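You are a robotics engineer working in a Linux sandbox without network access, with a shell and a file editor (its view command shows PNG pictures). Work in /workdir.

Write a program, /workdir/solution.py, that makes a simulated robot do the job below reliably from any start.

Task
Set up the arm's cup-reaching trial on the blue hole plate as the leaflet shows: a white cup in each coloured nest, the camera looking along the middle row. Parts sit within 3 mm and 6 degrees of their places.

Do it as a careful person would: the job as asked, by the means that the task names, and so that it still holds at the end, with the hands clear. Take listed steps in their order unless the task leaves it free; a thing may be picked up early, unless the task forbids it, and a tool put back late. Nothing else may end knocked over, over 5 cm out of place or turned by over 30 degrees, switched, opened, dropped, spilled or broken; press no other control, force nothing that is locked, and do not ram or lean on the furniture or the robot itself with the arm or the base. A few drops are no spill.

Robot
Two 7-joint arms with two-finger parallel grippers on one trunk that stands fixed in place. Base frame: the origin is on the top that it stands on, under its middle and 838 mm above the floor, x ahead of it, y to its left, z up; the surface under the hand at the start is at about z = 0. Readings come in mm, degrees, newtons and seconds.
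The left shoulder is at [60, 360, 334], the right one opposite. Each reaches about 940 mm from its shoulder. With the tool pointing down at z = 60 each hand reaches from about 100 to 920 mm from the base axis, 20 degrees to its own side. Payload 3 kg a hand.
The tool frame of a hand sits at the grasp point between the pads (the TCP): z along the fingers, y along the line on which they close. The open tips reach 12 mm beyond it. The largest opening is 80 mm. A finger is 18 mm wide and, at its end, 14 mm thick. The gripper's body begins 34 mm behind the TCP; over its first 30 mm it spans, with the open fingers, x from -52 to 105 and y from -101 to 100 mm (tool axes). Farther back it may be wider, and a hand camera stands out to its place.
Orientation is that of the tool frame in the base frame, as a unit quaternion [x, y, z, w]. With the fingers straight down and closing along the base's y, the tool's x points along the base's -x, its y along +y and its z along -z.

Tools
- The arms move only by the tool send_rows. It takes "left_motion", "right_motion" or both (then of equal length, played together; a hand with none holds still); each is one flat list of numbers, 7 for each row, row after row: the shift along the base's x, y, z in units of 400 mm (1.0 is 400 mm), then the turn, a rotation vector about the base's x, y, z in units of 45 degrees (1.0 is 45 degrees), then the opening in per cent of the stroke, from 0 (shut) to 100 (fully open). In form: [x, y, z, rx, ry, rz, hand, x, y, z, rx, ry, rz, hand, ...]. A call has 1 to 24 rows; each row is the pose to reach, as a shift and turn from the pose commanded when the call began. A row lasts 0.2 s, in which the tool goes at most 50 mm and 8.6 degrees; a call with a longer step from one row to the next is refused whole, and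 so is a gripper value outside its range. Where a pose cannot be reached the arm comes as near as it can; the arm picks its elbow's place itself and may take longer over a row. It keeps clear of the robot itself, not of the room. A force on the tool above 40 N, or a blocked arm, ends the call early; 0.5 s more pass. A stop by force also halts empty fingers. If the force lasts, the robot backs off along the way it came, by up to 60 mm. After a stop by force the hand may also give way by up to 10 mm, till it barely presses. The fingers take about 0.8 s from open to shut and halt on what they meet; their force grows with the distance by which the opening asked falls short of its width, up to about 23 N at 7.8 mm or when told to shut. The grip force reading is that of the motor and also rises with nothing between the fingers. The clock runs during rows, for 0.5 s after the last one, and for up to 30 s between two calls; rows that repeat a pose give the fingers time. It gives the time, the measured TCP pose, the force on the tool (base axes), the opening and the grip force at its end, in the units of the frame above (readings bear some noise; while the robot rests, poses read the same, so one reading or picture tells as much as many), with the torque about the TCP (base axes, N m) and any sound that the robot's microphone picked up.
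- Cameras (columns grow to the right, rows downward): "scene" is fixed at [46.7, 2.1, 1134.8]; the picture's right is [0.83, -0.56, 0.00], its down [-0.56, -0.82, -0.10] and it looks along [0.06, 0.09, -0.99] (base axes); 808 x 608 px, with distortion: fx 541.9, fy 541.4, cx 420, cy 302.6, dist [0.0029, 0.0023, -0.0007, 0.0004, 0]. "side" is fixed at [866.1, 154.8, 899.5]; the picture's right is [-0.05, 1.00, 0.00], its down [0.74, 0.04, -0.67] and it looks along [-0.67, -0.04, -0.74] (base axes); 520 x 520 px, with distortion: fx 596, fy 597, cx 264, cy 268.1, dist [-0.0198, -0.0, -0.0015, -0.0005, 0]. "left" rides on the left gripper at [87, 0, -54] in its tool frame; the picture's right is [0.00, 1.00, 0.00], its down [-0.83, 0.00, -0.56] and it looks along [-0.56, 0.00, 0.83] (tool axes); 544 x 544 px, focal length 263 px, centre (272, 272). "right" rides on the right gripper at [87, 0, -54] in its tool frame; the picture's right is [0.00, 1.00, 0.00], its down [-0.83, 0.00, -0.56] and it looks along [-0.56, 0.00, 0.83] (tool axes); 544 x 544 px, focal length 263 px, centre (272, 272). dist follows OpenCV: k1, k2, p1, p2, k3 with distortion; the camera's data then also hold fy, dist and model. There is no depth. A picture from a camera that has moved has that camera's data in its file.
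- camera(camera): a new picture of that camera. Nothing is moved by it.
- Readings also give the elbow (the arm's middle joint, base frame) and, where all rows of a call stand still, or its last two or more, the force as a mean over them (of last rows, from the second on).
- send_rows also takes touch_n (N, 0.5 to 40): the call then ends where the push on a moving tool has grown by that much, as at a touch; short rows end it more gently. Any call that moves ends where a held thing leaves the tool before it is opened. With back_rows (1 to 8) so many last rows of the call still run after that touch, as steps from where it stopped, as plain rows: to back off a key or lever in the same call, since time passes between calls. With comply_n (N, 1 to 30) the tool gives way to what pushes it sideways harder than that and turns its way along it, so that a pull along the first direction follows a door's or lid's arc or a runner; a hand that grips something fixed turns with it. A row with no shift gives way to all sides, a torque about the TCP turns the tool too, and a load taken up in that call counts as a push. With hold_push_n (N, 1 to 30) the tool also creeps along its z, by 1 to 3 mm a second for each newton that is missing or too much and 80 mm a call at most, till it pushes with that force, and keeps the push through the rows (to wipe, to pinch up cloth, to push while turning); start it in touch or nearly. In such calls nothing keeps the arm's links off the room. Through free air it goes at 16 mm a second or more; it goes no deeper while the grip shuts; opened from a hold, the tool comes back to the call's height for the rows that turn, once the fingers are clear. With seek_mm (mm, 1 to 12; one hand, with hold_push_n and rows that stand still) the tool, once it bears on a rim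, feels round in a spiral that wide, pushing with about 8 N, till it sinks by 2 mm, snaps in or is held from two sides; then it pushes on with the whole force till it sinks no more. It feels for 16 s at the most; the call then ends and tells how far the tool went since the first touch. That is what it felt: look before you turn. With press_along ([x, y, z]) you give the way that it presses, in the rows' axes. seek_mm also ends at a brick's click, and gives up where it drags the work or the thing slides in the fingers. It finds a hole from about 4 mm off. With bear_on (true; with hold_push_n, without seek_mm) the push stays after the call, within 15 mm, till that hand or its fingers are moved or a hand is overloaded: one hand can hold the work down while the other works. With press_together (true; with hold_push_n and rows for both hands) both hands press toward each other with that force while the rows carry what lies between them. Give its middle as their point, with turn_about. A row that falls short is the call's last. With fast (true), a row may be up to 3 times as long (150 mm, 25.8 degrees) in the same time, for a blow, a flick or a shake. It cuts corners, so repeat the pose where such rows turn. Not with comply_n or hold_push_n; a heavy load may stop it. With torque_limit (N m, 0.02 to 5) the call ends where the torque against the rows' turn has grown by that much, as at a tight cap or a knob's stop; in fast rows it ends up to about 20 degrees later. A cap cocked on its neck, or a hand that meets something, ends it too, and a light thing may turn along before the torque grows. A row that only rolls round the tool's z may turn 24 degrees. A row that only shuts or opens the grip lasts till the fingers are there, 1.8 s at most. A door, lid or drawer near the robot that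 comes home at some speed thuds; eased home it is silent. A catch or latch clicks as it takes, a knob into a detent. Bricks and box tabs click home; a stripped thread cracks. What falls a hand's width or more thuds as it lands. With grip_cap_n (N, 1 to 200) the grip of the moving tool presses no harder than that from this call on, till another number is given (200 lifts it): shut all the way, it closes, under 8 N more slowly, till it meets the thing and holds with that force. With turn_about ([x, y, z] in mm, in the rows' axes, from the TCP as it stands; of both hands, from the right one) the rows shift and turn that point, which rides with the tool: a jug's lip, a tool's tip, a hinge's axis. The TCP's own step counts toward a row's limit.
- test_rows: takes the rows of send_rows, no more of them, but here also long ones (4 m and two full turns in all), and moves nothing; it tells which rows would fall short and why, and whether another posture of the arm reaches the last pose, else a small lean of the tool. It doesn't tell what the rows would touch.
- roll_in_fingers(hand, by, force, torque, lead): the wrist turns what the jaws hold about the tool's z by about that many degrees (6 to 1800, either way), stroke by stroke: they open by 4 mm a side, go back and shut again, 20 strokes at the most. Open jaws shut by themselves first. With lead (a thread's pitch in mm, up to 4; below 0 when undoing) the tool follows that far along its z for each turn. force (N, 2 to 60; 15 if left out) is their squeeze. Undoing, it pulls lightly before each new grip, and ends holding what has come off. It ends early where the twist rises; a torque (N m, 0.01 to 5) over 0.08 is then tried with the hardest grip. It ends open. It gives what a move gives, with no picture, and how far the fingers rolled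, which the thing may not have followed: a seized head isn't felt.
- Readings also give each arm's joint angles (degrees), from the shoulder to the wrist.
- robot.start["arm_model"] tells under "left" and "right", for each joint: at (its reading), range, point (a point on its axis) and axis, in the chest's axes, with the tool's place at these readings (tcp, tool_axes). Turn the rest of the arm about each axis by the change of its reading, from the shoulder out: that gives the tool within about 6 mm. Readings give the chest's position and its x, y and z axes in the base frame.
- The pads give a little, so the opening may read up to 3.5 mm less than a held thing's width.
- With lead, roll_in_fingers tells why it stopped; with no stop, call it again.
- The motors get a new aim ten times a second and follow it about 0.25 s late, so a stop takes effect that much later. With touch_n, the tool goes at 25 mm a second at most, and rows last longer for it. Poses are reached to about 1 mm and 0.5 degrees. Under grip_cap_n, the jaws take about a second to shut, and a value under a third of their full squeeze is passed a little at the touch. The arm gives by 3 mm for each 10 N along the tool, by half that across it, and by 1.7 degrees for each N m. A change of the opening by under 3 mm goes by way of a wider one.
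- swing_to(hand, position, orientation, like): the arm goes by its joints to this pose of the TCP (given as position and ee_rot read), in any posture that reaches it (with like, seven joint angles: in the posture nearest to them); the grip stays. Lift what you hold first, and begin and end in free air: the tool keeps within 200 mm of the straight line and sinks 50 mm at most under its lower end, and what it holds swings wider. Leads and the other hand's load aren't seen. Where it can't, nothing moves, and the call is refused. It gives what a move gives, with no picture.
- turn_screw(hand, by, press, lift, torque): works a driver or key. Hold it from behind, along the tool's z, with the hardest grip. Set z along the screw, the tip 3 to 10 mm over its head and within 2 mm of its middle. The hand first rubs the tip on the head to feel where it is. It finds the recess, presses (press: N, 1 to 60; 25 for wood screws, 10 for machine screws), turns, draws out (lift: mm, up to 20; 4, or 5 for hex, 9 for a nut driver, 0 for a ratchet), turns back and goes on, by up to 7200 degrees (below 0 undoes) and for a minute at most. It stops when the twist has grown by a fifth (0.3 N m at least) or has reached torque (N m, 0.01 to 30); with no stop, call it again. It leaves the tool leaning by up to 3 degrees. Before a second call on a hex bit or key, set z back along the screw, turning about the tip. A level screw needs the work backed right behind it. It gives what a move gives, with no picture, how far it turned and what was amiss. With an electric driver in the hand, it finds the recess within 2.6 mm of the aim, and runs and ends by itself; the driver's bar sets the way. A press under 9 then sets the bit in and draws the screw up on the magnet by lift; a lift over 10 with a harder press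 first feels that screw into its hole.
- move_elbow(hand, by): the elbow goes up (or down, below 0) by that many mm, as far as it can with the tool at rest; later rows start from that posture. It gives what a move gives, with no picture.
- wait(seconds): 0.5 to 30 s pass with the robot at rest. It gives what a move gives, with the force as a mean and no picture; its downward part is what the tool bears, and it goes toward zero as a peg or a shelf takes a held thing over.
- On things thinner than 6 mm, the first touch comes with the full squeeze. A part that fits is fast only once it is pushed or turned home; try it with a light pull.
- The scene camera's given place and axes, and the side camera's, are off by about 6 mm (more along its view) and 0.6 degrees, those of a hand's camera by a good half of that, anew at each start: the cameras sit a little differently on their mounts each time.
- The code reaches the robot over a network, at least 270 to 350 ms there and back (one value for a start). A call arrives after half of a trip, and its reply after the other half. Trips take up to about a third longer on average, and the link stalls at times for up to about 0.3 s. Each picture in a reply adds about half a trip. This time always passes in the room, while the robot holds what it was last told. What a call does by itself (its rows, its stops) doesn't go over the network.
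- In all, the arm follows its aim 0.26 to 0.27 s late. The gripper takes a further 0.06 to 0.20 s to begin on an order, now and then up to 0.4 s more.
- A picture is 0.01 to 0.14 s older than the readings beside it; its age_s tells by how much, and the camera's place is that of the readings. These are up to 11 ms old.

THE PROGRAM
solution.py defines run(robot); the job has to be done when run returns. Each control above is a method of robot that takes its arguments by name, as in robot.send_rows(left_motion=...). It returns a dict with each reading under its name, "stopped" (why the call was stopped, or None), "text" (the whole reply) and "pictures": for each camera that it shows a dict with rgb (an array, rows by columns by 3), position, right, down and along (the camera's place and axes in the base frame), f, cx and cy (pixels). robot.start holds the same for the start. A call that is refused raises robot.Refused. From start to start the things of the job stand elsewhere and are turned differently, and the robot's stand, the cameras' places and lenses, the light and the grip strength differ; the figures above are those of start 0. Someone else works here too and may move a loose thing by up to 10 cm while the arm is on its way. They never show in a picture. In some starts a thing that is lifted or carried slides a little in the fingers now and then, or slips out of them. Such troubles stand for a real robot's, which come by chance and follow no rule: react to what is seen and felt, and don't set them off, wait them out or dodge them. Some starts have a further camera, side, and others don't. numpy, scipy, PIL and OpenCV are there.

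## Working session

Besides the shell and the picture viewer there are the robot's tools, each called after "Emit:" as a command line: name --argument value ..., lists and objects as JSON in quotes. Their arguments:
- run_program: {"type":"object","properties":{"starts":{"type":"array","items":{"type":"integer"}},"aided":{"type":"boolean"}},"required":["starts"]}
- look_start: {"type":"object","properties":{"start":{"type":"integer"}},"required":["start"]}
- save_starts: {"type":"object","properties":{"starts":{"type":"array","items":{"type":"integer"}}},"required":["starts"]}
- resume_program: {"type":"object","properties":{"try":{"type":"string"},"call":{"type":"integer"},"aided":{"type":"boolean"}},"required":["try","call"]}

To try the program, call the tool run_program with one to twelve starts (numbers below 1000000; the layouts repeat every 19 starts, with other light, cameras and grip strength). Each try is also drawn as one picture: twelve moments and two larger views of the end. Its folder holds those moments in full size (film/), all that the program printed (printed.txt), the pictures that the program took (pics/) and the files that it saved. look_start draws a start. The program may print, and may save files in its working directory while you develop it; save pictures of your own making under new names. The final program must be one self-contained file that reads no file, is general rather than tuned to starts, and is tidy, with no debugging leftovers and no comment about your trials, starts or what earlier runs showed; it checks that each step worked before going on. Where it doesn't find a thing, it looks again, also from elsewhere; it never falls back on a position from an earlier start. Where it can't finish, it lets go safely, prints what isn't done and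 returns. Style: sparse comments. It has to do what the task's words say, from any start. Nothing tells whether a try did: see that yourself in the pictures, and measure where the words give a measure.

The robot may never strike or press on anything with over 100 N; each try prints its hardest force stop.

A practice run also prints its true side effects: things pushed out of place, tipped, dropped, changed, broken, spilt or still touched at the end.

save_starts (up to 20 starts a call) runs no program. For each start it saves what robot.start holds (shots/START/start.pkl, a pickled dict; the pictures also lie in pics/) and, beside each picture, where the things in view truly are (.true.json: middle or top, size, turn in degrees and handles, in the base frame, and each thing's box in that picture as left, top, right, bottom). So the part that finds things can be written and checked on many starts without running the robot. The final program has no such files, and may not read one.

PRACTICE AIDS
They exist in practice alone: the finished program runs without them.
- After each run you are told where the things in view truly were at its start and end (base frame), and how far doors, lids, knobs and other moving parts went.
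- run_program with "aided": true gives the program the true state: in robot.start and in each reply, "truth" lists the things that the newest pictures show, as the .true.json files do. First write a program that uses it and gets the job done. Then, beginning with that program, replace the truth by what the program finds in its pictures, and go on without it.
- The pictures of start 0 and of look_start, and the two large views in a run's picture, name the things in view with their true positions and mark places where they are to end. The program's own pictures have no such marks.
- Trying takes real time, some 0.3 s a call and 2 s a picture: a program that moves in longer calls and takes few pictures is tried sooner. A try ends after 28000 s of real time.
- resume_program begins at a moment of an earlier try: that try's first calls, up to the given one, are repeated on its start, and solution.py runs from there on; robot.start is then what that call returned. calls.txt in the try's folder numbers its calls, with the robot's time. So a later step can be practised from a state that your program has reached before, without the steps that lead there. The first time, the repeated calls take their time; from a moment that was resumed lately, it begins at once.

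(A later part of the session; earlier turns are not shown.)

```bash
cd /workdir; cat src/00*.py src/10_geo.py src/20_arm.py src/30_parts.py 2>/dev/null
```

```text
"""Builds the cup-reaching trial on the hole plate, step by step as the leaflet shows. Units: mm, radians."""
import collections
import contextlib
import functools
import heapq
import itertools

import cv2
import numpy as np
from scipy.optimize import least_squares
from scipy.spatial.transform import Rotation as Rot

rad = np.radians
UP = np.array([0., 0., 1.])


def unit(v):
    return v / (np.linalg.norm(v, axis=-1, keepdims=True) + 1e-12)


def turn(axis, angle):
    angle = np.asarray(angle, float)
    R = np.zeros(angle.shape + (3, 3))
    i, j = (axis + 1) % 3, (axis + 2) % 3
    R[..., axis, axis] = 1
    R[..., i, i] = R[..., j, j] = np.cos(angle)
    R[..., j, i] = np.sin(angle)
    R[..., i, j] = -np.sin(angle)
    return R


def pose(p=(0, 0, 0), R=np.eye(3)):
    p = np.asarray(p, float)
    T = np.zeros(np.broadcast_shapes(p.shape[:-1], R.shape[:-2]) + (4, 4))
    T[..., :3, :3], T[..., :3, 3], T[..., 3, 3] = R, p, 1
    return T


def spin(axis, angle):
    return pose(R=turn(axis, angle))


def carry(T, points):
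    return points @ np.swapaxes(T[..., :3, :3], -1, -2) + T[..., None, :3, 3]


def spot(T, point):
    return T[..., :3, :3] @ np.asarray(point, float) + T[..., :3, 3]


def raised(T, height):
    return pose(np.multiply.outer(height, UP)) @ T


def backed(T, distance):
    return T @ pose(np.multiply.outer(distance, -UP))


def gap(A, B):
    return B[:3, 3] - A[:3, 3], Rot.from_matrix(B[:3, :3] @ A[:3, :3].T).as_rotvec()


def blend(A, B, shares):
    shift, twist = gap(A, B)
    return pose(A[:3, 3] + np.outer(shares, shift), Rot.from_rotvec(np.outer(shares, twist)).as_matrix() @ A[:3, :3])


def tilt(T):
    return np.arccos(np.clip(T[..., 2, 2], -1, 1))


def pointing_down(yaw, pitch=0.):
    return turn(2, yaw) @ turn(1, np.pi - np.asarray(pitch))


def box(low, high, T=np.eye(4)):
    return T @ pose(np.add(low, high) / 2), np.subtract(high, low) / 2


def rod(radius, z0, z1, T=np.eye(4)):
    return T @ pose((0, 0, (z0 + z1) / 2)), np.array([radius, (z1 - z0) / 2])


def ball(radius, centre):
    return pose(centre), np.array([radius])


def distance(solids, points, within=100.):
    """Signed distance from each point to the nearest box, rod or ball, exact up to `within`."""
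    flat = np.ascontiguousarray(points.reshape(-1, 3).T, np.float32)
    best = np.full(flat.shape[1], within, np.float32)
    low, high = flat.min(1), flat.max(1)
    for T, half in solids:
        if np.linalg.norm(np.clip(T[:3, 3], low, high) - T[:3, 3]) > np.linalg.norm(half) + within:
            continue
        local = np.abs(T[:3, :3].T.astype(np.float32) @ (flat - T[:3, 3:].astype(np.float32)))
        if len(half) < 3:
            round_axes = 4 - len(half)
            local = np.vstack([np.sqrt((local[:round_axes] ** 2).sum(0)), local[round_axes:]])
        local -= half[:, None].astype(np.float32)
        np.minimum(best, np.sqrt((np.maximum(local, 0) ** 2).sum(0)) + np.minimum(local.max(0), 0), out=best)
    return best.reshape(points.shape[:-1])


# ---------------------------------------------------------------- the robot's build

SIDE = {'left': 1, 'right': -1}
OTHER = {'left': 'right', 'right': 'left'}
PARKED = rad([-22, -33, 0, 118, 0, 95, -22])
LOW = rad([-164, -99, -164, 38, -164, -14, -209])
HIGH = rad([164, 99, 164, 174, 164, 179, 119])
LINKS = np.array([(0, 0, 0), (0, 0, 316), (82.5, 0, 0), (-82.5, 0, 384), (0, 0, 0), (-88, 0, 0), (0, 0, 207)])
LINK_BALLS = {
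    1: [(0, -68, 0, 62), (0, 0, 0, 62), (0, 68, 0, 62), (0, 35, 70, 62), (0, 0, 130, 60)],
    2: [(0, 0, -130, 60), (25, 20, -70, 60), (82.5, 55, 0, 58), (82.5, 0, 0, 58), (82.5, -55, 0, 58)],
    3: [(-45, -30, 45, 60), (-82.5, 0, 105, 60)],
    4: [(0, 0, -225, 58), (0, 35, -185, 48), (0, 72, -135, 36), (0, 82, -90, 36), (0, 78, -45, 44), (0, 72, 0, 56)],
    5: [(0, 10, 0, 52), (-45, 5, 0, 48), (-88, 0, -55, 48), (-88, 0, -10, 48), (-88, 0, 30, 46)],
}
ARM_RADII = np.concatenate([np.array(balls, float)[:, 3] for balls in LINK_BALLS.values()])
UPPER_ARM, FREE_ARM, FOREARM, WRIST = slice(0, 7), slice(5, None), slice(12, None), slice(16, None)
PALM = np.array(
    [(x, y, -46, 12) for x in (-9, 9) for y in np.linspace(-88, 88, 13)]
    + [(x, y, -38, 4) for x in (-15, 15) for y in (-96, 96)] + [(0, y, -78, 27) for y in np.linspace(-76, 76, 7)]
    + [(-41, y, z, 13) for y in (-6, 6) for z in (-56, -76)]
    + [(95, 0, -68, 23), (70, 0, -80, 10), (50, 0, -88, 10), (0, 0, -112, 40), (0, 0, -142, 46)]
    + [(0, y, -128, 30) for y in (-66, 66)])
FINGER = np.array([(x, y, z, 3) for x in (-6, 0, 6) for y in (3, 11.5) for z in (-4, 2.5, 9)]
                  + [(x, y, z, r) for x in (-4, 4) for y, z, r in ((15, -13, 6), (19, -21, 7), (21, -29, 7))])
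FINGER_OUTLINES = [np.array([(x, y, z) for x in (-10, 10) for y, z in corners], float) for corners in (
    [(-1, 13), (15, 13), (19, -9), (-1, -9)], [(3, -8), (19, -8), (30, -28), (30, -40), (6, -40)])]
PALM_OUTLINE = np.array([(20, y, z) for y in (-110, 110) for z in (-30, -60)], float)
HAND_CAMERA = pose((87, 0, -54), np.array([[0, -.827, -.562], [1, 0, 0], [0, -.562, .827]]))
TRUNK = [rod(56, 0, 48), box((-105, -29, 45), (82, 29, 96)), rod(26, 0, 900, pose((-10, 0, 90), turn(1, -.19)))]


def hand_balls(width):
    finger = FINGER + (0, width / 2, 0, 0)
    return np.vstack([finger, finger * (1, -1, 1, 1), PALM])


def shoulder(hand):
    return np.array([60., 360 * SIDE[hand], 334])


def pedestal(hand):
    foot = pose(shoulder(hand) * (1, 1, 0))
    return [rod(62, 0, 300, foot), rod(76, 0, 60, foot), box((-155, -82, 0), (0, 82, 80), foot)]


def frames(hand, q):
    """The frame after each joint, and the tool's."""
    p, R, out = np.zeros(q.shape[:-1] + (3,)) + shoulder(hand), np.eye(3), []
    for k in range(7):
        R = R @ (turn(1, q[..., k]) if k % 2 else turn(2, -SIDE[hand] * q[..., k]))
        out.append(pose(p, R))
        p = p + R @ LINKS[k]
    return out + [pose(p, R)]


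def arm_centres(hand, links):
    mirror = (1, -SIDE[hand], 1)
    return np.concatenate([carry(links[k], np.array(balls)[:, :3] * mirror) for k, balls in LINK_BALLS.items()], -2)


def limit_room(q):
    return np.minimum(q - LOW, HIGH - q).min(-1)


def postures(hand, T):
    """Joint angles that give this tool pose, sampled along the last joint."""
    s = -SIDE[hand]
    q7 = np.linspace(LOW[6], HIGH[6], 132)
    F = T[:3, :3] @ turn(2, -s * q7)
    d = T[:3, 3] - 207 * F[..., 2] + 88 * F[..., 0] - shoulder(hand)
    e = np.einsum('nij,ni->nj', F, d)
    u, v = np.hypot(82.5, 316), np.hypot(82.5, 384)
    with np.errstate(invalid='ignore'):
        q4 = np.arccos(((d * d).sum(-1) - u * u - v * v) / (2 * u * v)) + np.arcsin(82.5 / u) + np.arcsin(82.5 / v)
        a = 82.5 * np.cos(q4) - 316 * np.sin(q4) - 82.5
        b = 82.5 * np.sin(q4) + 316 * np.cos(q4) + 384
        first = np.arcsin(-e[:, 1] / a)
    out = []
    for q5 in (first, np.pi - first):
        q6 = np.arctan2(a * np.cos(q5), b) - np.arctan2(e[:, 0], e[:, 2])
        M = F @ turn(1, -q6) @ turn(2, -q5) @ turn(1, -q4)
        for flip in (1, -1):
            q1 = np.arctan2(flip * M[:, 1, 2], flip * M[:, 0, 2])
            q2 = flip * np.arccos(np.clip(M[:, 2, 2], -1, 1))
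            q3 = np.arctan2(flip * M[:, 2, 1], -flip * M[:, 2, 0])
            out.append(np.stack([s * q1, q2, s * q3, q4, s * q5, q6, q7], -1))
    middle = (LOW + HIGH) / 2
    q = (np.vstack(out) - middle + np.pi) % (2 * np.pi) - np.pi + middle
    return q[limit_room(q) > rad(2)]


def follow(hand, q, path):
    """The postures that the controller goes through along a path of tool poses, from each posture in q."""
    out = []
    for T in path:
        for _ in range(2):
            links = frames(hand, q)
            tool = links[7]
            axes = np.stack([links[k][:, :3, 1] if k % 2 else -SIDE[hand] * links[k][:, :3, 2] for k in range(7)], 1)
            levers = tool[:, None, :3, 3] - np.stack([link[:, :3, 3] for link in links[:7]], 1)
            J = np.concatenate([np.cross(axes, levers), 300 * axes], 2)
            twist = np.cross(tool[:, :3, :3], T[:3, :3], axisa=1, axisb=0).sum(1) / 2
            error = np.concatenate([T[:3, 3] - tool[:, :3, 3], 300 * twist], 1)
            q = q + (J @ np.linalg.solve(np.swapaxes(J, 1, 2) @ J + 4 * np.eye(6), error[..., None]))[..., 0]
        out.append(np.where(np.linalg.norm(error, axis=1, keepdims=True) < 4, q, LOW - 1))
    return np.stack(out, 1)




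# ---------------------------------------------------------------- moving an arm

TRANSIT_MARGIN, ARMS_APART = 18., 21.
NO_LOAD = np.zeros((0, 4))


class Trouble(Exception):
    """A move did not go as planned; the caller looks again and tries anew."""


class Refusal(Trouble):
    """The robot turned a move down, and nothing moved."""


def nearest(centres, radii, others, other_radii):
    apart = np.linalg.norm(centres[..., :, None, :] - others[..., None, :, :], axis=-1)
    return (apart - radii[:, None] - other_radii).min((-1, -2))


def ball_room(solids, tools, balls, within=100.):
    return (distance(solids, carry(tools, balls[:, :3]), within) - balls[:, 3]).min(-1)


def arm_room(hand, q, solids):
    """Above zero where the arm keeps its margins to the room, to the robot's body and to its joints' ends."""
    links = frames(hand, q)
    centres, palm = arm_centres(hand, links), carry(links[7], PALM[:, :3])
    return np.min([
        (distance(solids, centres[..., FREE_ARM, :]) - ARM_RADII[FREE_ARM]).min(-1) - 10,
        (distance(pedestal(hand), centres[..., FOREARM, :]) - ARM_RADII[FOREARM]).min(-1) - 35,
        ball_room(pedestal(hand), links[7], PALM) - 45,
        ball_room(TRUNK, links[7], PALM) - 10,
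        nearest(palm, PALM[:, 3], centres[..., UPPER_ARM, :], ARM_RADII[UPPER_ARM]) - 50,
        nearest(centres[..., WRIST, :], ARM_RADII[WRIST], centres[..., UPPER_ARM, :], ARM_RADII[UPPER_ARM]) - 22,
        10 * (np.degrees(limit_room(q)) - 2)], 0)


def arm_solids(hand, q, margin=0.):
    links = frames(hand, q)
    solids = ([ball(r, c) for r, c in zip(ARM_RADII, arm_centres(hand, links))] + pedestal(hand)
              + [box((-52, -101, -160), (30, 101, -34), links[7]), box((30, -20, -100), (115, 20, -45), links[7]),
                 box((-10, -65, -34), (10, 65, 12), links[7])])
    return [(T, half + margin) for T, half in solids]


def awkwardness(q):
    cramped = np.clip(1 - np.minimum(q - LOW, HIGH - q) / rad([25, 15, 25, 8, 25, 15, 25]), 0, None)
    return 6 * (cramped ** 2).sum(-1) + .4 * (q[..., [2, 4]] ** 2).sum(-1)


def swing_time(a, b):
    return np.abs(a - b).max(-1) / rad(45) + .2 * np.abs(a - b).sum(-1)


def joint_line(a, b):
    return np.linspace(a, b, 6 + int(np.abs(a - b).sum() / rad(4)))


class Arm:
    def __init__(self, robot, hand):
        self.robot, self.hand = robot, hand
        self.read(robot.start)
        self.aim, self.opening = self.tool, self.width
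        self.load, self.refused = NO_LOAD, []
        self.rng = np.random.default_rng(0)

    def read(self, reply):
        hand = self.hand
        self.tool = pose(reply[hand + '_position'], Rot.from_quat(reply[hand + '_ee_rot']).as_matrix())
        self.q, self.width = rad(reply[hand + '_joint angles']), reply[hand + '_width']
        self.t, self.F = reply['time'], reply.get(hand + '_contact_force')  #DEV
        return reply.get('stopped')

    def call(self, control, aim, **arguments):
        try:
            stopped = self.read(control(**arguments))
        except self.robot.Refused as refusal:
            print('REFUSED', np.degrees(self.q).round(), np.round(arguments.get('like', 0)))  #DEV
            raise Refusal(f'the {self.hand} arm refused a move: {refusal}')
        arrived = not stopped and np.linalg.norm(gap(self.tool, aim)[0]) < 7
        self.aim = aim if arrived else self.tool
        print(f"  {self.t:.0f}s {self.hand} {'swing' if 'like' in arguments else 'rows'} {' '.join(k[:5] for k in arguments if 'motion' not in k and k not in ('hand', 'position', 'orientation', 'like'))} at {self.tool[:3, 3].round(1)} off {gap(aim, self.tool)[0].round(1)} {np.degrees(np.linalg.norm(gap(aim, self.tool)[1])):.1f} w {self.width} F {self.F} {stopped and stopped[:60] or ''}")  #DEV
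        return arrived

    def send(self, T, shares, **options):
        shift, twist = gap(self.aim, T)
        rows = np.c_[np.outer(shares, shift / 400), np.outer(shares, twist / rad(45)),
                     np.full(len(shares), np.clip(self.opening / .8, 0, 100))]
        return self.call(self.robot.send_rows, T, **{self.hand + '_motion': rows.ravel().tolist()}, **options)

    def slide(self, T, step=22., **options):
        """Moves the tool straight to T and tells whether it got there."""
        shift, twist = gap(self.aim, T)
        count = int(np.clip(np.ceil(max(np.linalg.norm(shift) / step, np.linalg.norm(twist) / rad(5))), 1, 24))
        share = np.arange(1, count + 1) / count
        return self.send(T, share if 'touch_n' in options else share ** 2 * (3 - 2 * share), **options)

    def settle(self, T, within):
        """Takes out what is left of the aiming error, in small steps."""
        for _ in range(3):
            shift = gap(self.tool, T)[0]
            if np.linalg.norm(shift) < within or not self.send(pose(shift) @ self.aim, [1], touch_n=4):
                break

    def stay(self, rows, **options):
        return self.send(self.aim, np.ones(rows), **options)

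    def set_fingers(self, opening, **options):
        self.opening = opening
        self.stay(1, **options)

    def swing(self, goal):
        """Goes along the joint line, in pieces that keep near the straight way."""
        start = self.q
        line = joint_line(start, goal)
        tools = frames(self.hand, line)[7]
        way = tools[:, :3, 3]
        astray = np.linalg.norm(way - np.linspace(way[0], way[-1], len(way)), axis=1).max()
        if astray > 150 or way[:, 2].min() < min(way[0, 2], way[-1, 2]) - 30:
            self.swing((start + goal) / 2)
            return self.swing(goal)
        T = tools[-1]
        if not self.call(self.robot.swing_to, T, hand=self.hand, position=T[:3, 3].tolist(),
                         orientation=Rot.from_matrix(T[:3, :3]).as_quat().tolist(), like=np.degrees(goal).tolist()):
            raise Trouble(f'the {self.hand} arm was stopped on its way')
        if np.abs(self.q - goal).max() > rad(25):
            raise Trouble(f'the {self.hand} arm took another posture')

    def via_postures(self, goal):
        ends = [self.q, goal]
        vias = [follow(self.hand, q[None], raised(frames(self.hand, q)[7], np.arange(25., 301, 25)))[0, [0, 1, 3, 6, 11]]
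                for q in ends]
        mixes = self.rng.uniform(-.1, 1.1, (70, 1)) + self.rng.normal(0, .2, (70, 7))
        high = [np.vstack([q, via])[limit_room(np.vstack([q, via])) > 0][-1] for q, via in zip(ends, vias)]
        spread = high[0] + mixes * (high[1] - high[0]) + self.rng.normal(0, .2, (70, 7))
        return np.vstack(vias + [(vias[0] + vias[1]) / 2, spread])

    def route(self, goal, solids):
        """The quickest chain of clear joint lines to the goal posture; empty if there is none."""
        balls = np.vstack([hand_balls(max(self.width, self.opening)), self.load])
        vias = self.via_postures(goal)
        nodes = np.vstack([self.q, goal, vias[arm_room(self.hand, vias, solids) > 0]])
        tools = frames(self.hand, nodes)[7]
        rooms, bends = ball_room(solids, tools, balls), np.minimum(arm_room(self.hand, nodes, solids), 0)

        def clear(i, j):
            if any(np.abs(nodes[[i, j]] - ends).max() < .25 for ends in self.refused):
                return False
            line = joint_line(nodes[i], nodes[j])
            way = frames(self.hand, line)[7]
            need = [rooms[k] - 1 + .1 * np.linalg.norm(way[:, :3, 3] - tools[k, :3, 3], axis=1) for k in (0, 1)]
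            return ((ball_room(solids, way, balls) > np.minimum(np.minimum(*need), TRANSIT_MARGIN)).all()
                    and arm_room(self.hand, line, solids).min() > min(bends[i], bends[j]) - 3)

        reached, queue = {}, [(0., 0., 0, 0)]
        while queue and 1 not in reached:
            _, cost, i, parent = heapq.heappop(queue)
            if i in reached or (i and not clear(parent, i)):
                continue
            reached[i] = reached.get(parent, []) + [nodes[i]]
            for j in range(1, len(nodes)):
                if j not in reached and (j == 1 or rooms[j] > min(rooms[:2].min(), TRANSIT_MARGIN)):
                    total = cost + 1.5 + swing_time(nodes[i], nodes[j]) + np.linalg.norm(gap(tools[i], tools[j])[0]) / 200
                    heapq.heappush(queue, (total + swing_time(nodes[j], goal), total, j, i))
        return reached.get(1, [])[1:]

    def travel(self, goal, solids):
        for _ in range(5):
            for q in self.route(goal, solids):
                try:
                    self.swing(q)
                except Refusal:
                    self.refused.append((self.q, q))
                    break
                if np.array_equal(q, goal):
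                    return
        raise Trouble(f'no clear way for the {self.hand} arm')

    def best_posture(self, T, solids):
        Q = postures(self.hand, T)
        Q = Q[arm_room(self.hand, Q, solids) > 0] if len(Q) else Q
        return Q[np.argmin(awkwardness(Q) + swing_time(Q, self.q))] if len(Q) else None


# ---------------------------------------------------------------- the things

DECK, PEG = 18., 14.
PAINTED, ANY, BARE = 1, 0, -1
HOLES = {f'{column}{row}': np.array([55. * (row - 2), 55. * (2 - k), DECK])
         for k, column in enumerate('ABCDE') for row in (1, 2, 3)}
ALL_HOLES = np.array(list(HOLES.values()) + [(x, y, DECK) for x in (-105, -35, 35, 105) for y in (-225, 225)])


def around(r, z, angle):
    return np.stack(np.broadcast_arrays(r * np.cos(angle), r * np.sin(angle), z), -1)


class Shape:
    """A turned body. Its profile lists (radius, height, coat of the next stretch), from the foot's middle round."""

    def __init__(self, paint, profile, rods, grips=(), rests=(), anchor=None):
        self.paint, self.rods, self.grips, self.rests = paint, rods, grips, rests
        self.peg = PEG if profile[:4] == PEG_PROFILE else 0.
        self.corners = corners = np.array([point[:2] for point in profile], float)
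        coats = np.array([point[2] for point in profile[:-1]])
        self.length, self.radius = corners[:, 1].max(), corners[:, 0].max()
        self.middle = np.array([0, 0, self.length / 2])
        steps = np.diff(corners, axis=0)
        normals = unit(steps[:, ::-1] * (1, -1))
        inside = cv2.fillPoly(np.zeros((700, 160), np.uint8), [np.int32(corners * 5 + (0, 10))], 1)
        self.inside = cv2.erode(inside, np.ones((5, 5), np.uint8)) > 0
        self.stretches = [(*(corners[k] + steps[k] * (j + .5) / n), *normals[k], k) for k in range(len(steps))
                          for n in [max(1, round(np.linalg.norm(steps[k]) / 3))] for j in range(n)]
        r, z, nr, nz, k = self.stretches = np.array(self.stretches).T
        angle = np.arange(5 * len(r)) * 2.4
        r, z, nr, nz, k = np.repeat(self.stretches, 5, 1)
        self.skin, self.skin_normals, self.coats = around(r, z, angle), around(nr, nz, angle), coats[k.astype(int)]
        rings = [(*corners[k], 2 * np.pi * j / n, *normals[k - 1], *normals[k],
                  normals[k - 1] @ normals[k] < .6 or coats[k - 1] * coats[k] < 0)
                 for k in range(1, len(steps)) for n in [int(1.5 * corners[k, 0])] for j in range(n)]
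        r, z, angle, nr0, nz0, nr1, nz1, crease = np.array(rings).T
        self.rings, self.ring_ways = around(r, z, angle), around(1, 0, angle + np.pi / 2)
        self.ring_faces, self.creases = np.stack([around(nr0, nz0, angle), around(nr1, nz1, angle)]), crease > 0
        self.balls = np.c_[np.vstack([self.rings[::4], self.skin[::4]]), np.zeros(len(self.rings[::4]) + len(self.skin[::4]))]
        self.anchor = anchor or self.middle[2]

    def solids(self, T):
        return [rod(*size, T) for size in self.rods]

    def in_sight(self, points, eye):
        ray = points[:, None] + unit(eye - points)[:, None] * np.arange(1, 70, 1.2)[:, None]
        row, column = np.int32(ray[..., 2] * 5 + 10.5), np.int32(np.hypot(ray[..., 0], ray[..., 1]) * 5 + .5)
        return ~self.inside[row.clip(0, 699), column.clip(0, 159)].any(1)

    def outline(self, eye):
        """What an eye in the shape's frame sees: edge points, their directions, painted points and bare points."""
        facing = (self.ring_faces * (eye - self.rings)).sum(-1) > 0
        ring = self.creases | (facing[0] != facing[1])
        r, z, nr, nz, _ = self.stretches[:, self.stretches[2] > .05]
        cosine = (r - nz * (eye[2] - z) / nr) / (np.hypot(*eye[:2]) + 1e-6)
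        r, z, nr, nz, cosine = np.array([r, z, nr, nz, cosine])[:, np.abs(cosine) < 1]
        angles = np.arctan2(eye[1], eye[0]) + np.outer((1, -1), np.arccos(cosine))
        points = np.vstack([self.rings[ring], *around(r, z, angles)])
        ways = np.vstack([self.ring_ways[ring], *around(-nz, nr, angles)])
        seen = self.in_sight(points, eye)
        face = ((self.skin_normals * unit(eye - self.skin)).sum(-1) > .25) & (self.coats != ANY)
        face[face] = self.in_sight(self.skin[face], eye)
        return points[seen], ways[seen], self.skin[face & (self.coats == PAINTED)], self.skin[face & (self.coats == BARE)]


class Leaflet:
    """The leaflet's stand, known by its edges, its printed grid and its blue drawings; the origin is under its face."""
    face = spin(1, rad(-60))
    paint, middle, radius = 'blue', spot(face, (150, 0, 0)), 150
    across = np.array([(u, y, 0) for u in (6, 101, 189, 276) for y in range(-195, 200, 15)], float)
    upward = np.array([(u, y, 0) for y in (-210, -67, 67, 210) for u in range(15, 300, 15)], float)
    balls = carry(face, np.vstack([across, upward]))
    ways = carry(face, np.repeat([(0., 1, 0), (1, 0, 0)], (len(across), len(upward)), 0))
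    drawings = carry(face, np.array([(u + du, y + dy, 0.) for u, y in ((44, -128), (233, 132), (40, -8))
                                     for du in (-8, 8) for dy in (-22, 22)]))

    def outline(self, eye):
        return self.balls, self.ways, self.drawings, self.drawings[:0]

    def solids(self, T):
        return [box((0, -212, -60), (308, 212, 2), T @ self.face), box((60, -212, 0), (200, 212, 100), T),
                box((120, -212, 0), (200, 212, 230), T)]


PEG_PROFILE = [(0, 0, ANY), (4, 0, ANY), (5.9, 2, ANY), (5.9, PEG, ANY)]


def coated(coat, *corners):
    return [(r, z, coat) for r, z in corners]


def post(length, paint):
    banded = paint != 'black'
    body = (coated(BARE, (13, PEG)) + coated(PAINTED, (13, 16.8)) + coated(BARE, (13, 26), (13, length)) if banded
            else coated(PAINTED, (13, PEG), (13, length)))
    return Shape(paint, PEG_PROFILE + body + coated(ANY, (6.2, length), (6.2, length - 16), (0, length - 16)),
                 [(6, 0, PEG), (13, PEG, length)], [(26, PEG, length)],
                 [(0, length / 2), (90, 13), (180, length / 2)], 21 if banded else None)


def nest(paint):
    return Shape(paint, PEG_PROFILE + coated(PAINTED, (26, PEG), (26, 29), (23, 29), (22.3, 20), (0, 20)),
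                 [(6, 0, PEG), (26, PEG, 29)], [(52, PEG, 29), (12, 0, PEG)], [(0, 14.5), (34, 14.5), (90, 26), (180, 14.5)], 21)


CUP = Shape('white', coated(PAINTED, (0, 0), (18.8, 0), (26.8, 50)) + coated(ANY, (23.7, 50), (17, 3.5), (0, 3.5)),
            [(22, 0, 18), (24.5, 18, 34), (26.5, 34, 50)], [(52, 28, 50), (44, 2, 26)], [(0, 25), (81, 22.5), (180, 25)])
CAMERA = Shape('white', PEG_PROFILE + coated(PAINTED, (21, PEG), (22.8, 15.5), (22.8, 29.2), (15, 32), (15, 35), (20.2, 43),
                                             (20.2, 64.8), (18.5, 67.5), (12, 74.5), (6, 76.7), (0, 77.2)),
               [(6, 0, PEG), (22.8, PEG, 30), (20.2, 30, 70), (13, 70, 77)], [(45.6, 15, 30), (40.4, 44, 64)],
               [(0, 38.5), (59, 29), (78, 24), (93, 21)], 55)
LENS = Shape('black', coated(ANY, (0, 15)) + coated(PAINTED, (10.9, 15), (10.9, 28.1), (0, 28.1)), [(11.5, 15, 29.5)])
BLOB = Shape('white', coated(PAINTED, *[(22 * np.sin(a), 22 - 22 * np.cos(a)) for a in np.linspace(0, np.pi, 9)]), [])
LENS_MOUNT = pose((0, 0, 55), turn(0, np.pi / 2))
LEAFLET = Leaflet()
SHAPES = {'tall post': post(94, 'green'), 'medium post': post(69, 'yellow'), 'short post': post(44, 'red'),
          'mast': post(129, 'black'), 'green nest': nest('green'), 'yellow nest': nest('yellow'), 'red nest': nest('red'),
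          'cup 1': CUP, 'cup 2': CUP, 'cup 3': CUP, 'camera': CAMERA}
TOWERS = [('short post', 'red nest', 'D1'), ('medium post', 'yellow nest', 'C3'), ('tall post', 'green nest', 'E3')]
NEST_FLOOR = 20


def on_top(name, hole):
    return HOLES[hole] + (SHAPES[name].length - 2 * PEG) * UP


# The leaflet's steps in order: the kind of part, and the place of its foot on the plate.
STEPS = ([(name, HOLES[hole] - PEG * UP) for name, _, hole in TOWERS[::-1]] + [('mast', HOLES['A2'] - PEG * UP)]
         + [(name, on_top(below, hole)) for below, name, hole in TOWERS] + [('camera', on_top('mast', 'A2'))]
         + [('cup', on_top(below, hole) + NEST_FLOOR * UP) for below, _, hole in TOWERS])


def fittings(plate):
    """The plate and the two rails with their tabs, and the table's rim."""
    return ([box((-80, -135, 0), (80, 135, DECK), plate), box((-12, -158, 0), (12, 158, 5), plate)]
            + [box((-reach, y - 16, 0), (reach, y + 16, top), plate) for y in (-225, 225) for reach, top in ((125, DECK), (147, 5))]
            + [box((-460, y, 0), (900, y + 100, 9), plate) for y in (-580, 420)] + [box((-460, -580, 0), (-360, 520, 9), plate)])


def fixtures(plate):
    """The table, which comes first, its fittings, and the robot's trunk."""
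    return [box((-900, -900, -200), (900, 900, 0), plate)] + fittings(plate) + TRUNK


def walls(plate, ahead=385):
    """The cell's frame and its camera's foot behind the leaflet, the bench to the left, and the bounds to either side."""
    return [box((ahead, -900, 0), (900, 900, 1500), plate), box((345, 220, 0), (900, 430, 60), plate),
            box((-900, 560, 0), (900, 1200, 190), plate), box((-900, 730, 0), (900, 1200, 1500), plate),
            box((-900, -1200, 0), (900, -745, 1500), plate)]
```

```bash
cd /workdir; cat src/50_world.py src/60_plan.py
```

```text
# ---------------------------------------------------------------- what is known of the table

SURE, DOUBTFUL, GONE = .48, .3, .22
PLAIN_LENS = .15
DEV_FITS = []  #DEV


def lens_solids(name, T):
    return LENS.solids(T @ LENS_MOUNT) if name == 'camera' else []


def part_solids(name, T):
    return SHAPES[name].solids(T) + lens_solids(name, T)


def part_balls(name):
    if name != 'camera':
        return SHAPES[name].balls
    return np.vstack([CAMERA.balls, np.c_[carry(LENS_MOUNT, LENS.balls[:, :3]), LENS.balls[:, 3]]])


def aligned(T, axis, pivot):
    """T turned the short way about a point of its own, so that its z lies along the axis."""
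    return pose(spot(T, pivot), Rot.align_vectors([axis], [T[:3, 2]])[0].as_matrix() @ T[:3, :3]) @ pose(-pivot)


def alike(shape, A, B, shift, lean):
    return np.linalg.norm(spot(A - B, shape.middle)) < shift and A[:3, 2] @ B[:3, 2] > np.cos(lean)


def dark_area(T, headings, views, solids):
    """For each heading of the lens: how much of it shows dark, less what should and does not."""
    mounts = spin(2, headings) @ LENS_MOUNT
    points = carry(mounts, LENS.skin).reshape(-1, 3)
    normals = carry(pose(R=mounts[:, :3, :3]), LENS.skin_normals * np.hypot(*LENS.skin[:, :2].T)[:, None]).reshape(-1, 3)
    total, placed = 0, carry(T, points)
    for view in views:
        eye = spot(np.linalg.inv(T), view.place[:3, 3])
        area = (normals * unit(eye - points)).sum(-1).clip(0) * CAMERA.in_sight(points, eye) * in_plain_view(view, placed, solids)
        total += view.weight(T[:3, 3]) * area * (view.sample(view.paints['black'], placed) - .4 * view.sample(view.open, placed))
    return total.reshape(len(headings), -1).sum(1) / 100


def fit_lens(T, views, solids, within=180):
    """Turns the trial camera about its axis to where its lens is seen, and tells how plainly it is."""
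    headings = rad(np.linspace(-within, within, 49))
    areas = dark_area(T, headings, views, solids)
    T, headings = T @ spin(2, headings[areas.argmax()]), rad(np.arange(-10, 10.1, .5))
    seen = glimpses(LENS, T @ LENS_MOUNT, views, solids + CAMERA.solids(T))
    lenses = T @ spin(2, headings) @ LENS_MOUNT
    scores = match(LENS, seen, lenses, 1) + match(LENS, seen, lenses) - headings ** 2
    return T @ spin(2, headings[scores.argmax()]), areas.max()


class World:
    def __init__(self):
        self.plate = self.leaflet = None
        self.mounts = {hand: np.eye(4) for hand in SIDE}
        self.parts, self.views, self.sightings = {}, [], []
        self.held, self.trapped, self.mirages = None, None, []

    def missing(self):
        return [name for name in SHAPES if name not in self.parts and name != self.held]

    def loose_solids(self, without):
        return [solid for name, T in self.parts.items() if name not in without for solid in part_solids(name, T)]

    def solids(self, *without):
        """Everything in the way of an arm. What has not been found yet is given ample room."""
        if self.plate is None:
            return TRUNK + walls(pose((210, 60, 0)), 470) + [box((-900, -900, -200), (1100, 900, 268))]
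        stand = LEAFLET.solids(self.leaflet) if self.leaflet is not None else [box((130, -400, 0), (500, 400, 268), self.plate)]
        return fixtures(self.plate) + walls(self.plate) + stand + self.loose_solids(without)

    def hiding(self, *without):
        stand = LEAFLET.solids(self.leaflet) if self.leaflet is not None else []
        return (fixtures(self.plate) + walls(self.plate) + pedestal('left') + pedestal('right') + stand
                + self.loose_solids(without))

    def seat(self, step):
        return self.plate @ pose(STEPS[step][1])

    def seats(self, name):
        return [self.seat(step) for step, (kind, _) in enumerate(STEPS) if name.startswith(kind)]

    def seat_near(self, name, T):
        return next((seat for seat in self.seats(name) if np.linalg.norm(gap(T, seat)[0]) < 6), None)

    def clutter(self, *without):
        berth = [ball(100, T[:3, 3]) for name, T in self.parts.items() if name == self.trapped and name not in without]
        return TRUNK + pedestal('left') + pedestal('right') + LEAFLET.solids(self.leaflet) + self.loose_solids(without) + berth

    def trial(self):
        return [rod(27, 0, 80, self.seat(step)) for step in range(len(STEPS))]

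    def open_ground(self, radius):
        """Level places of this radius on the table and on the plate."""
        grid = level_grid(np.arange(-180, 200, 15), np.arange(-375, 380, 15), 0).reshape(-1, 3)
        on_plate = (np.abs(grid[:, :2]) < (80 - radius, 135 - radius)).all(1)
        on_table = distance(fittings(np.eye(4)), grid) > radius
        return carry(self.plate, np.vstack([grid[on_plate] + DECK * UP, grid[on_table]]))

    def occupant(self, step):
        """The part that sits in this step's place as it should, or None."""
        for name, T in self.parts.items():
            shift, twist = gap(self.seat(step), T)
            if (name.startswith(STEPS[step][0]) and np.linalg.norm(shift) < 2.6 and tilt(T) < rad(4)
                    and (name != 'camera' or abs(twist[2]) < rad(3))):
                return name

    def placed(self):
        return [self.occupant(step) for step in range(len(STEPS))]

    def unplaced(self):
        return [name for name in self.tops() if name not in self.placed()]

    def tops(self):
        return [name for name, T in self.parts.items() if not self.covered(T)]

    def stack(self, name):
        return [other for other, T in self.parts.items() if np.hypot(*gap(T, self.parts[name])[0][:2]) < 5]

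    def floor(self, shape, T):
        """The height of the foot of a part that stands here: on the table, on the plate or a rail, or in a hole."""
        raised_ground = distance(fixtures(self.plate), T[:3, 3] * (1, 1, 0) + 10 * UP) < 0
        in_hole = np.hypot(*(carry(self.plate, ALL_HOLES) - T[:3, 3])[:, :2].T).min() < 4
        return DECK * raised_ground - shape.peg * in_hole

    def calibrate(self, views):
        for view in views:
            holes = spot_holes(view, self.plate)
            if len(holes) > 2:
                self.sightings.append((view.hand, view.given, view.optics, holes))
        self.plate, self.mounts = fit_mounts(self.sightings, self.plate)
        for view in self.views + views:
            view.place = view.given @ self.mounts[view.hand]

    def find_furniture(self):
        if self.plate is None:
            self.plate = rough_plate(self.views)
            for _ in range(2 if self.plate is not None else 0):
                self.sightings = []
                self.calibrate(self.views)
            if len(self.sightings) < 3:
                self.plate = None
        if self.plate is not None:
            T, score = find_leaflet(self.views, self.plate)
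            self.leaflet = T if score > DOUBTFUL else self.leaflet

    def fit(self, name, T, solids):
        """The best pose near T and its score. A part that is nearly upright is also tried as standing level."""
        shape = SHAPES[name]
        fits = [refine(shape, T, self.views, solids, loose(T, 4, 8))]
        T = fits[0][0]
        if tilt(T) < rad(16):
            fits, T = fits[:int(tilt(T) > rad(8))], aligned(T, UP, shape.middle)
            seat = self.seat_near(name, T)
            drop = (self.floor(shape, T) if seat is None else seat[2, 3]) - T[2, 3]
            fits.append(refine(shape, raised(T, drop * (abs(drop) < (7 if seat is None else 3))), self.views, solids, FLAT[:2], (1, 0)))
        return max((self.weigh(name, *fit, solids) for fit in fits), key=lambda fit: fit[1])

    def weigh(self, name, T, score, solids):
        """A pose counts for less where it floats, sinks in, leans oddly, is hardly in view or has misled before."""
        shape, views = SHAPES[name], self.views
        if name == 'camera':
            T, area = fit_lens(T, views, solids)
            score += np.clip(.2 * (area - .2), -.1, .05)
        points = part_balls(name)[:, :3]
        points = points[points[:, 2] >= shape.peg] if tilt(T) < .1 and T[2, 3] > 2 else points
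        adrift = abs(distance(solids, carry(T, points)).min()) * (self.seat_near(name, T) is None)
        odd = min(abs(tilt(T) - rad(lean)) for lean, _ in shape.rests) > rad(7)
        sights = sum(weight * view.sample(view.open, carry(T, edge)).mean() for view, weight, edge, *_ in glimpses(shape, T, views, solids))
        mirages = sum(other is shape and alike(shape, T, mirage, 15, rad(30)) for other, mirage in self.mirages)
        return T, (score + .03 * (tilt(T) < .01) - .03 * odd - min(.03 * max(adrift - 2, 0), .2)
                   - .2 * max(1.6 - sights, 0) - .05 * mirages)

    def find(self, name, hints, least):
        solids, best = self.hiding(), (None, least)
        guesses = likely_poses(SHAPES[name], self.views, self.plate, self.seats(name), solids)
        for k, T in enumerate(itertools.chain(hints, itertools.islice(guesses, 14))):
            if k > 2 and best[1] > SURE:
                break
            best = max(best, self.fit(name, T, solids), key=lambda fit: fit[1])
        if best[0] is not None:
            self.parts[name] = best[0]
            print('found', name, round(best[1], 2), spot(best[0], SHAPES[name].middle).round(1), np.degrees(tilt(best[0])).round())  #DEV

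    def search(self, least):
        """Checks the known parts in the last survey's pictures, top ones first, then looks for the others, plain ones first."""
        wanted = {name: [] for name in self.missing()}
        mistakable = {SHAPES[name].paint for name in wanted}
        for name in reversed([name for name in SHAPES if name in self.parts]):
            known = self.parts[name]
            if not self.covered(known):
                T, score = self.fit(name, known, self.hiding(name))
                print('again', name, round(score, 2), spot(T - known, SHAPES[name].middle).round(1), np.degrees(gap(known, T)[1]).round())  #DEV
                if score < (.4 if SHAPES[name].paint in mistakable else DOUBTFUL):
                    wanted[name] = [self.parts.pop(name)]
                elif not alike(SHAPES[name], known, T, 3, rad(6)) or name == 'camera' and T[:3, 1] @ known[:3, 1] < np.cos(rad(4)):
                    self.parts[name] = T
        for bar, (name, hints) in itertools.product((SURE, least), wanted.items()):
            if name not in self.parts and hints and self.covered(hints[0]):
                self.parts[name] = hints[0]
            elif name not in self.parts:
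                self.find(name, hints, bar)

    def covered(self, T):
        """Whether another part rests on top of the one at T."""
        return any(np.hypot(*gap(T, other)[0][:2]) < 5 and other[2, 3] > T[2, 3] + 10 for other in self.parts.values())

    def track(self, name, view, must_see):
        """Where a close picture shows a known part, with the score, which is None if it is hardly in view."""
        shape, T = SHAPES[name], self.parts[name]
        solids = self.hiding(name) + lens_solids(name, T)
        seen = glimpses(shape, T, [view], solids)
        whole = len(shape.outline(spot(np.linalg.inv(T), view.place[:3, 3]))[0])
        share = sum(weight * view.sample(view.open, carry(T, edge)).sum() for _, weight, edge, *_ in seen) / whole
        if share < (.25 if must_see else .7):
            return T, None
        freedoms = FLAT[:2 if tilt(T) < rad(3) else 3] * 1.5
        found, score = refine(shape, T, [view], solids, freedoms, (1, 0), .004)
        return (found, score) if alike(shape, T, found, 3, rad(5)) else refine(shape, found, [view], solids, freedoms, trust=.002)

    def lose(self, name):
        self.mirages.append((SHAPES[name], self.parts.pop(name)))


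def fit_in_hand(name, tool, grip, view, solids):
    """The held part's pose in the tool's frame, where it may have slid or turned between the pads."""
    shape, T = SHAPES[name], tool @ grip
    (x, y, z), middle = tool[:3, :3].T, spot(T, shape.middle)
    freedoms = np.array([np.r_[x, 0, 0, 0], np.r_[z, 0, 0, 0], np.r_[np.cross(y, middle - tool[:3, 3]) * rad(1), y]])

    def fit(start, doubts, levels):
        return refine(shape, start, [view], solids + lens_solids(name, start), freedoms * np.c_[doubts], levels, .012)

    best, score = fit(T, [1, .7, .8], (1, 0))
    bar, seen = max(score + .09, DOUBTFUL), glimpses(shape, T, [view], solids + lens_solids(name, T))
    DEV_FITS[:] = (best, score), (best, 0)  #DEV
    for angle in (0, -15, 15, -30, 30):
        starts = nudged(T, middle, level_grid(np.arange(-32, 33, 4), np.arange(-8, 37, 4), angle).reshape(-1, 3) @ freedoms)
        starts = starts[distance(shape.solids(np.eye(4)), spot(np.linalg.inv(starts), tool[:3, 3])) < 9]
        odds = match(shape, seen, starts, 2) - .003 * np.linalg.norm(spot(starts - T, shape.middle), axis=1)
        slid, score = fit(starts[odds.argmax()], [3, 3, 6 if angle else 2], (2, 1, 0))
        end_on = abs(unit(view.place[:3, 3] - middle) @ slid[:3, 2]) > np.cos(rad(18))
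        if score > DEV_FITS[1][1] and not (angle and end_on): DEV_FITS[1] = slid, score  #DEV
        if score > bar and not (angle and end_on):
            best, bar = slid, score + .03
    if name == 'camera':
        turned, area = fit_lens(best, [view], solids, 15)
        best = turned if area > PLAIN_LENS else best
    return np.linalg.inv(tool) @ best


# ---------------------------------------------------------------- choosing a grasp

STANDOFF, LIFT = 70., 60.
SPINS = spin(2, rad(np.arange(0, 360, 15)))
PARKED_ARM = {hand: arm_solids(hand, PARKED, ARMS_APART) for hand in SIDE}
Grasp = collections.namedtuple('Grasp', 'cost hold width key places place_costs')
Plan = collections.namedtuple('Plan', 'cost hand hold width opening entry')
NO_PLAN = Plan(np.inf, *[None] * 5)


def body_room(shape, holds, balls):
    """How far the hand stays from the part's own turned body."""
    points = carry(holds, balls[:, :3])
    across = np.hypot(points[..., 0], points[..., 1])[..., None] - shape.stretches[0]
    return (np.hypot(across, points[..., 2:] - shape.stretches[1]).min(-1) - balls[:, 3]).min(-1)


@functools.cache
def grips(shape):
    """Ways to hold the shape, by width: tool poses in its frame that close along its y, their pitches and costs."""
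    out = []
    for width, low, high in shape.grips:
        heights = np.linspace(low + 4, high - 4, 2 + int((high - low) / 9))
        pitch, height, back = np.array(list(itertools.product(range(-170, 181, 10), heights, (0, 4, 7)))).T
        holds = pose(np.outer(height, UP), pointing_down(0, rad(pitch))) @ pose(np.outer(-back, UP))
        line = carry(np.linalg.inv(holds), np.outer(np.arange(low + .5, high), UP))
        overlap = ((np.abs(line[..., 0]) < 8) & (line[..., 2] > -6) & (line[..., 2] < 10.5)).sum(1)
        usable = ((overlap >= 7) & (body_room(shape, holds, hand_balls(width + 2)) > -.5) & (body_room(shape, holds, PALM) > 8)
                  & ((back == 0) | (np.abs(pitch) > 25)))
        shallow = (14 - high + height).clip(0) * (np.abs(pitch) < 35)
        cost = 2.5 * (1 - overlap / 16).clip(0) + .015 * back ** 2 + .012 * np.abs(height - shape.middle[2]) + .06 * shallow
        out.append((width, holds[usable], pitch[usable], cost[usable]))
    return out


def hand_costs(tools, opening, solids, wanted=True, steepest=rad(86), margin=2.):
    """The cost of having the hand at each tool pose, with its straight ways back and up. The table is solids[0]."""
    balls = hand_balls(opening)
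    lean = np.arccos(np.clip(-tools[..., 2, 2], -1, 1))
    live = (lean < steepest) & wanted
    low, room = np.zeros(live.shape), np.full(live.shape, 20.)
    if live.any():
        low[live] = ball_room(solids[:1], tools[live], balls)
    live &= low > margin + .4
    for move, length in [(backed, 0.)] + [(move, length) for length in (15., 35., 65.) for move in (backed, raised)]:
        if live.any():
            room[live] = np.minimum(room[live], ball_room(solids[1:], move(tools[live], length), balls, 62) - .04 * length)
            live &= room > margin
    return np.where(live, (lean / rad(45)) ** 2 + 3 * (1 - room / 12).clip(0) ** 2 + (1 - low / 8).clip(0), np.inf)


def station(hand, T, solids, near, way_in):
    """The cost and the posture from which the arm goes straight in to T, and can leave back or up."""
    paths = {move: move(T, np.linspace(0, length, 4)) for move, length in ((backed, STANDOFF), (raised, LIFT))}
    if ball_room(PARKED_ARM[OTHER[hand]], np.concatenate(list(paths.values())), PALM).min() < 10:
        return np.inf, None
    Q, solids = postures(hand, T), solids + PARKED_ARM[OTHER[hand]]
    costs = awkwardness(Q) + .2 * swing_time(Q, near)
    order = np.argsort(costs)[:180:3]
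    order = order[arm_room(hand, Q[order], solids) > 0] if len(order) else order
    if not len(order):
        return np.inf, None
    order = order[np.unique(np.linspace(0, 1, 7) ** 2 * (len(order) - 1) // 1).astype(int)]
    ways = {move: follow(hand, Q[order], path[1:]) for move, path in paths.items()}
    passed = np.concatenate(list(ways.values()), 1)
    jerk = np.max([np.abs(np.diff(way, axis=1, prepend=Q[order, None])).max((1, 2)) for way in ways.values()], 0)
    costs = costs[order] + .5 * awkwardness(passed).max(1) + 20 * (jerk - rad(9)).clip(0)
    costs[(arm_room(hand, passed, solids).min(1) < 0) | (jerk > rad(16))] = np.inf
    return costs.min(), ways[way_in][costs.argmin(), -1]


def cheapest(known_costs, further_cost, patience):
    """The best of options whose further costs are slow to work out: its cost, its index and what came with it."""
    best, left = (np.inf, None, None), 8 * patience
    for k in np.argsort(known_costs):
        if known_costs[k] >= best[0] - .4 or left == 0:
            break
        cost, result = further_cost(k)
        left -= 1
        if known_costs[k] + cost < best[0]:
            best, left = (known_costs[k] + cost, k, result), patience
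    return best


def best_station(hand, tools, costs, solids, near, way_in):
    return cheapest(costs, lambda k: station(hand, tools[k], solids, near, way_in), 12)


def level_spin(T):
    """The turn about a part's axis that brings its y level."""
    return spin(2, np.arctan2(T[2, 1], T[2, 0]) if tilt(T) > .05 else 0.)


def grasp_options(name, T, targets, solids, spare, steepest):
    """Grasps that leave the hand room at T and at a target. A single target is keyed: its heading counts."""
    keyed, spins, options = len(targets) == 1, level_spin(T) @ SPINS, []
    lens = lens_solids(name, T)
    for width, holds, pitches, hold_costs in grips(SHAPES[name]):
        picks, places = T @ spins @ holds[:, None], (targets @ spins if keyed else targets) @ holds[:, None]
        wanted = (-places[..., 2, 2] > np.cos(steepest)).any(1, keepdims=True) & (ball_room(lens, picks, hand_balls(width)) > 3)
        pick_costs = hand_costs(picks, width + spare, solids + lens, wanted, steepest) + hold_costs[:, None]
        pick_costs += .3 * (1 + picks[..., :3, 0] @ T[:3, 1]) * bool(lens)
        wanted = np.isfinite(pick_costs) if keyed else np.isfinite(pick_costs).any(1, keepdims=True)
        place_costs = hand_costs(places, width + spare, solids, wanted, steepest)
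        costs = pick_costs + (place_costs if keyed else place_costs.min(1, keepdims=True))
        for pitch, j in itertools.product(np.unique(pitches), range(len(spins))):
            k = np.where(pitches == pitch, costs[:, j], np.inf).argmin()
            ends = slice(j, j + 1) if keyed else slice(None)
            if pitches[k] == pitch and costs[k, j] < np.inf:
                options.append(Grasp(costs[k, j], spins[j] @ holds[k], width, (width, k, j * keyed), places[k, ends],
                                     place_costs[k, ends] - place_costs[k, ends].min()))
    return options


def plan_move(name, T, targets, solids, postures_now, failures):
    """The best grasp that takes a part from T to one of the target poses."""
    def setback(tool):
        """A change of arms costs a little, and a grasp like one that has failed costs much."""
        failed = [gap(tool, other) for other_hand, other in failures if other_hand == hand]
        return (.6 * (np.abs(postures_now[hand] - PARKED).max() < .1)
                + sum(3 * np.exp(-3 * twist @ twist - shift @ shift / 2000) for shift, twist in failed))

    def arm_cost(k):
        grasp = grasps[k]
        if placing.get(grasp.key) == np.inf:
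            return np.inf, None
        cost, entry = station(hand, T @ grasp.hold, solids, postures_now[hand], backed)
        if cost < np.inf and grasp.key not in placing:
            placing[grasp.key] = best_station(hand, grasp.places, grasp.place_costs, solids, entry, raised)[0]
        return cost + placing.get(grasp.key, 0), entry

    best = NO_PLAN
    for spare, steepest, surcharge, good_enough in ((14, 35, 0, 3.5), (14, 86, 0, 6), (8, 86, 1.2, np.inf)):
        grasps = grasp_options(name, T, targets, solids, spare, rad(steepest))
        for hand in SIDE:
            placing, known = {}, np.array([surcharge + grasp.cost + setback(T @ grasp.hold) for grasp in grasps])
            cost, k, entry = cheapest(np.where(known < best.cost - .4, known, np.inf), arm_cost, 40)
            if cost < best.cost:
                best = Plan(cost, hand, grasps[k].hold, grasps[k].width, grasps[k].width + spare, entry)
        if best.cost < good_enough:
            break
    return best


def can_lift(name, T, solids):
    """Whether the hand has fair room to take a part straight up from where it is."""
    way = raised(T, np.arange(PEG + 2, 120, 8))
    return (ball_room(solids, way, part_balls(name)).min() > 1
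            and any(grasp.cost < 5 for grasp in grasp_options(name, T, np.array([T, T]), solids, 14, rad(50))))


def pushing_poses(points, way):
    """Tool poses that have the closed fingertips behind a part, and how far each is from touching it."""
    middle, floor = (points.min(0) + points.max(0)) / 2, points[:, 2].min()
    leans = [np.eye(3)] + [turn(2, a) @ turn(1, b) @ turn(2, -a) for a in rad(np.arange(0, 360, 45)) for b in rad([15, 30, 45])]
    turns = (np.array(leans)[:, None] @ pointing_down(np.arctan2(way[1], way[0]) + rad([0, 90, 180, 270]))).reshape(-1, 3, 3)
    tips = carry(pose(R=turns), hand_balls(0)[:, :3])[..., 2].min(1) - 3
    heights = [z for z in (floor + 4, floor + 9, DECK + 2.4, floor + 28) if floor < z < points[:, 2].max() - 4]
    back, height, k = np.array(list(itertools.product((0, 5, 12, 22), heights, range(len(turns))))).reshape(-1, 3).T
    rear = middle * (1, 1, 0) - way * (((middle - points) @ way).max() + 13)
    return pose(rear - np.outer(back, way) + np.outer(height - tips[k.astype(int)], UP), turns[k.astype(int)]), back


def plan_push(name, T, solids, postures_now):
    """A push with the fingertips that brings a part further into the open: hand, entry posture, first pose, shift."""
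    balls, body = part_balls(name), part_solids(name, T)
    points, middle = carry(T, balls[:, :3]), spot(T, SHAPES[name].middle)
    shifts = around(np.c_[[30., 60.]], 0, rad(np.arange(0, 360, 15))).reshape(-1, 3)
    ways = pose(np.multiply.outer([.2, .4, .6, .8, 1], shifts) + 2 * UP) @ T
    below = middle * (1, 1, 0) + (points[:, 2].min() - 4) * UP
    free = (ball_room(solids, ways, balls).min(0) > 0) & (distance(solids, below + shifts) < 0)
    probes = around(np.c_[[25., 50, 100]], 0, np.arange(12) * np.pi / 6).reshape(-1, 3) + middle + 8 * UP
    gains = distance(solids[1:], probes + shifts[:, None], 30).clip(0).mean(1) - distance(solids[1:], probes, 30).clip(0).mean()
    shifts = shifts[free][np.argsort(-gains[free])[:16]]
    for shift in sorted(shifts, key=lambda shift: not can_lift(name, pose(shift) @ T, solids)):
        starts, backs = pushing_poses(points, unit(shift))
        strokes = shift + np.outer(backs + 3, unit(shift))
        costs = hand_costs(starts, 0, solids + body) + .05 * backs + .04 * starts[:, 2, 3]
        costs[ball_room(body, pose(strokes - shift) @ starts, PALM) < 8] = np.inf
        for share in (.3, .6, 1):
            costs += hand_costs(pose(share * strokes) @ starts, 0, solids, np.isfinite(costs)) / 3
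        options = {hand: best_station(hand, starts, costs, solids, postures_now[hand], backed) for hand in SIDE}
        hand = min(SIDE, key=lambda hand: options[hand][0])
        _, k, entry = options[hand]
        if k is not None:
            return hand, entry, starts[k], strokes[k]


def roomiest(places, rooms, least, count, apart):
    chosen = []
    while len(chosen) < count and rooms.max() > least:
        chosen.append(places[rooms.argmax()])
        rooms = np.where(np.linalg.norm(places - chosen[-1], axis=1) < apart, 0, rooms)
    return pose(np.reshape(chosen, (-1, 1, 3)))


def standing_places(name, world):
    """Upright poses well clear of the other parts and of the trial to be: in a spare hole, or for a cup on the table."""
    shape, others = SHAPES[name], world.clutter(name) + world.trial()
    places = carry(world.plate, ALL_HOLES - PEG * UP) if shape.peg else world.open_ground(shape.radius + 3)
    rooms = distance(others, places + 20 * UP, 130) - .05 * np.linalg.norm(places - world.plate[:3, 3], axis=1)
    return (roomiest(places, rooms, shape.radius, 10, 50) @ SPINS[::2]).reshape(-1, 4, 4)


def lying_places(name, world, T, for_long, lean=90):
    """Targets in which a part rests in the open, leaning about so much; the trial camera keeps its lens as it is in T."""
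    shape = SHAPES[name]
    lean, height = min(shape.rests, key=lambda rest: abs(rest[0] - lean))
    rest, rolls = pose(height * UP, turn(1, rad(lean))) @ pose(-shape.middle), SPINS[::2 if lean == 180 else 12]
    if name == 'camera':
        rest, rolls = rest @ level_spin(rest) @ level_spin(T).T, SPINS[:1]
        rest = raised(rest, -carry(rest, part_balls(name)[:, :3])[:, 2].min())
    places = world.open_ground(np.hypot(shape.middle[2] * .7, shape.radius) + 3)
    rooms = distance(world.clutter(name) + world.trial() * for_long, places + 10 * UP, 170)
    rooms = rooms + places[:, 2] - .1 * np.linalg.norm(places - world.plate[:3, 3], axis=1)
    return [place[0] @ SPINS[(3 * k + j) % 24] @ rest @ rolls for k in (0, 2, 6, 4, 1, 7, 3, 5)
            for j, place in enumerate(roomiest(places, rooms, shape.middle[2] + 15, 4, 110))]
```

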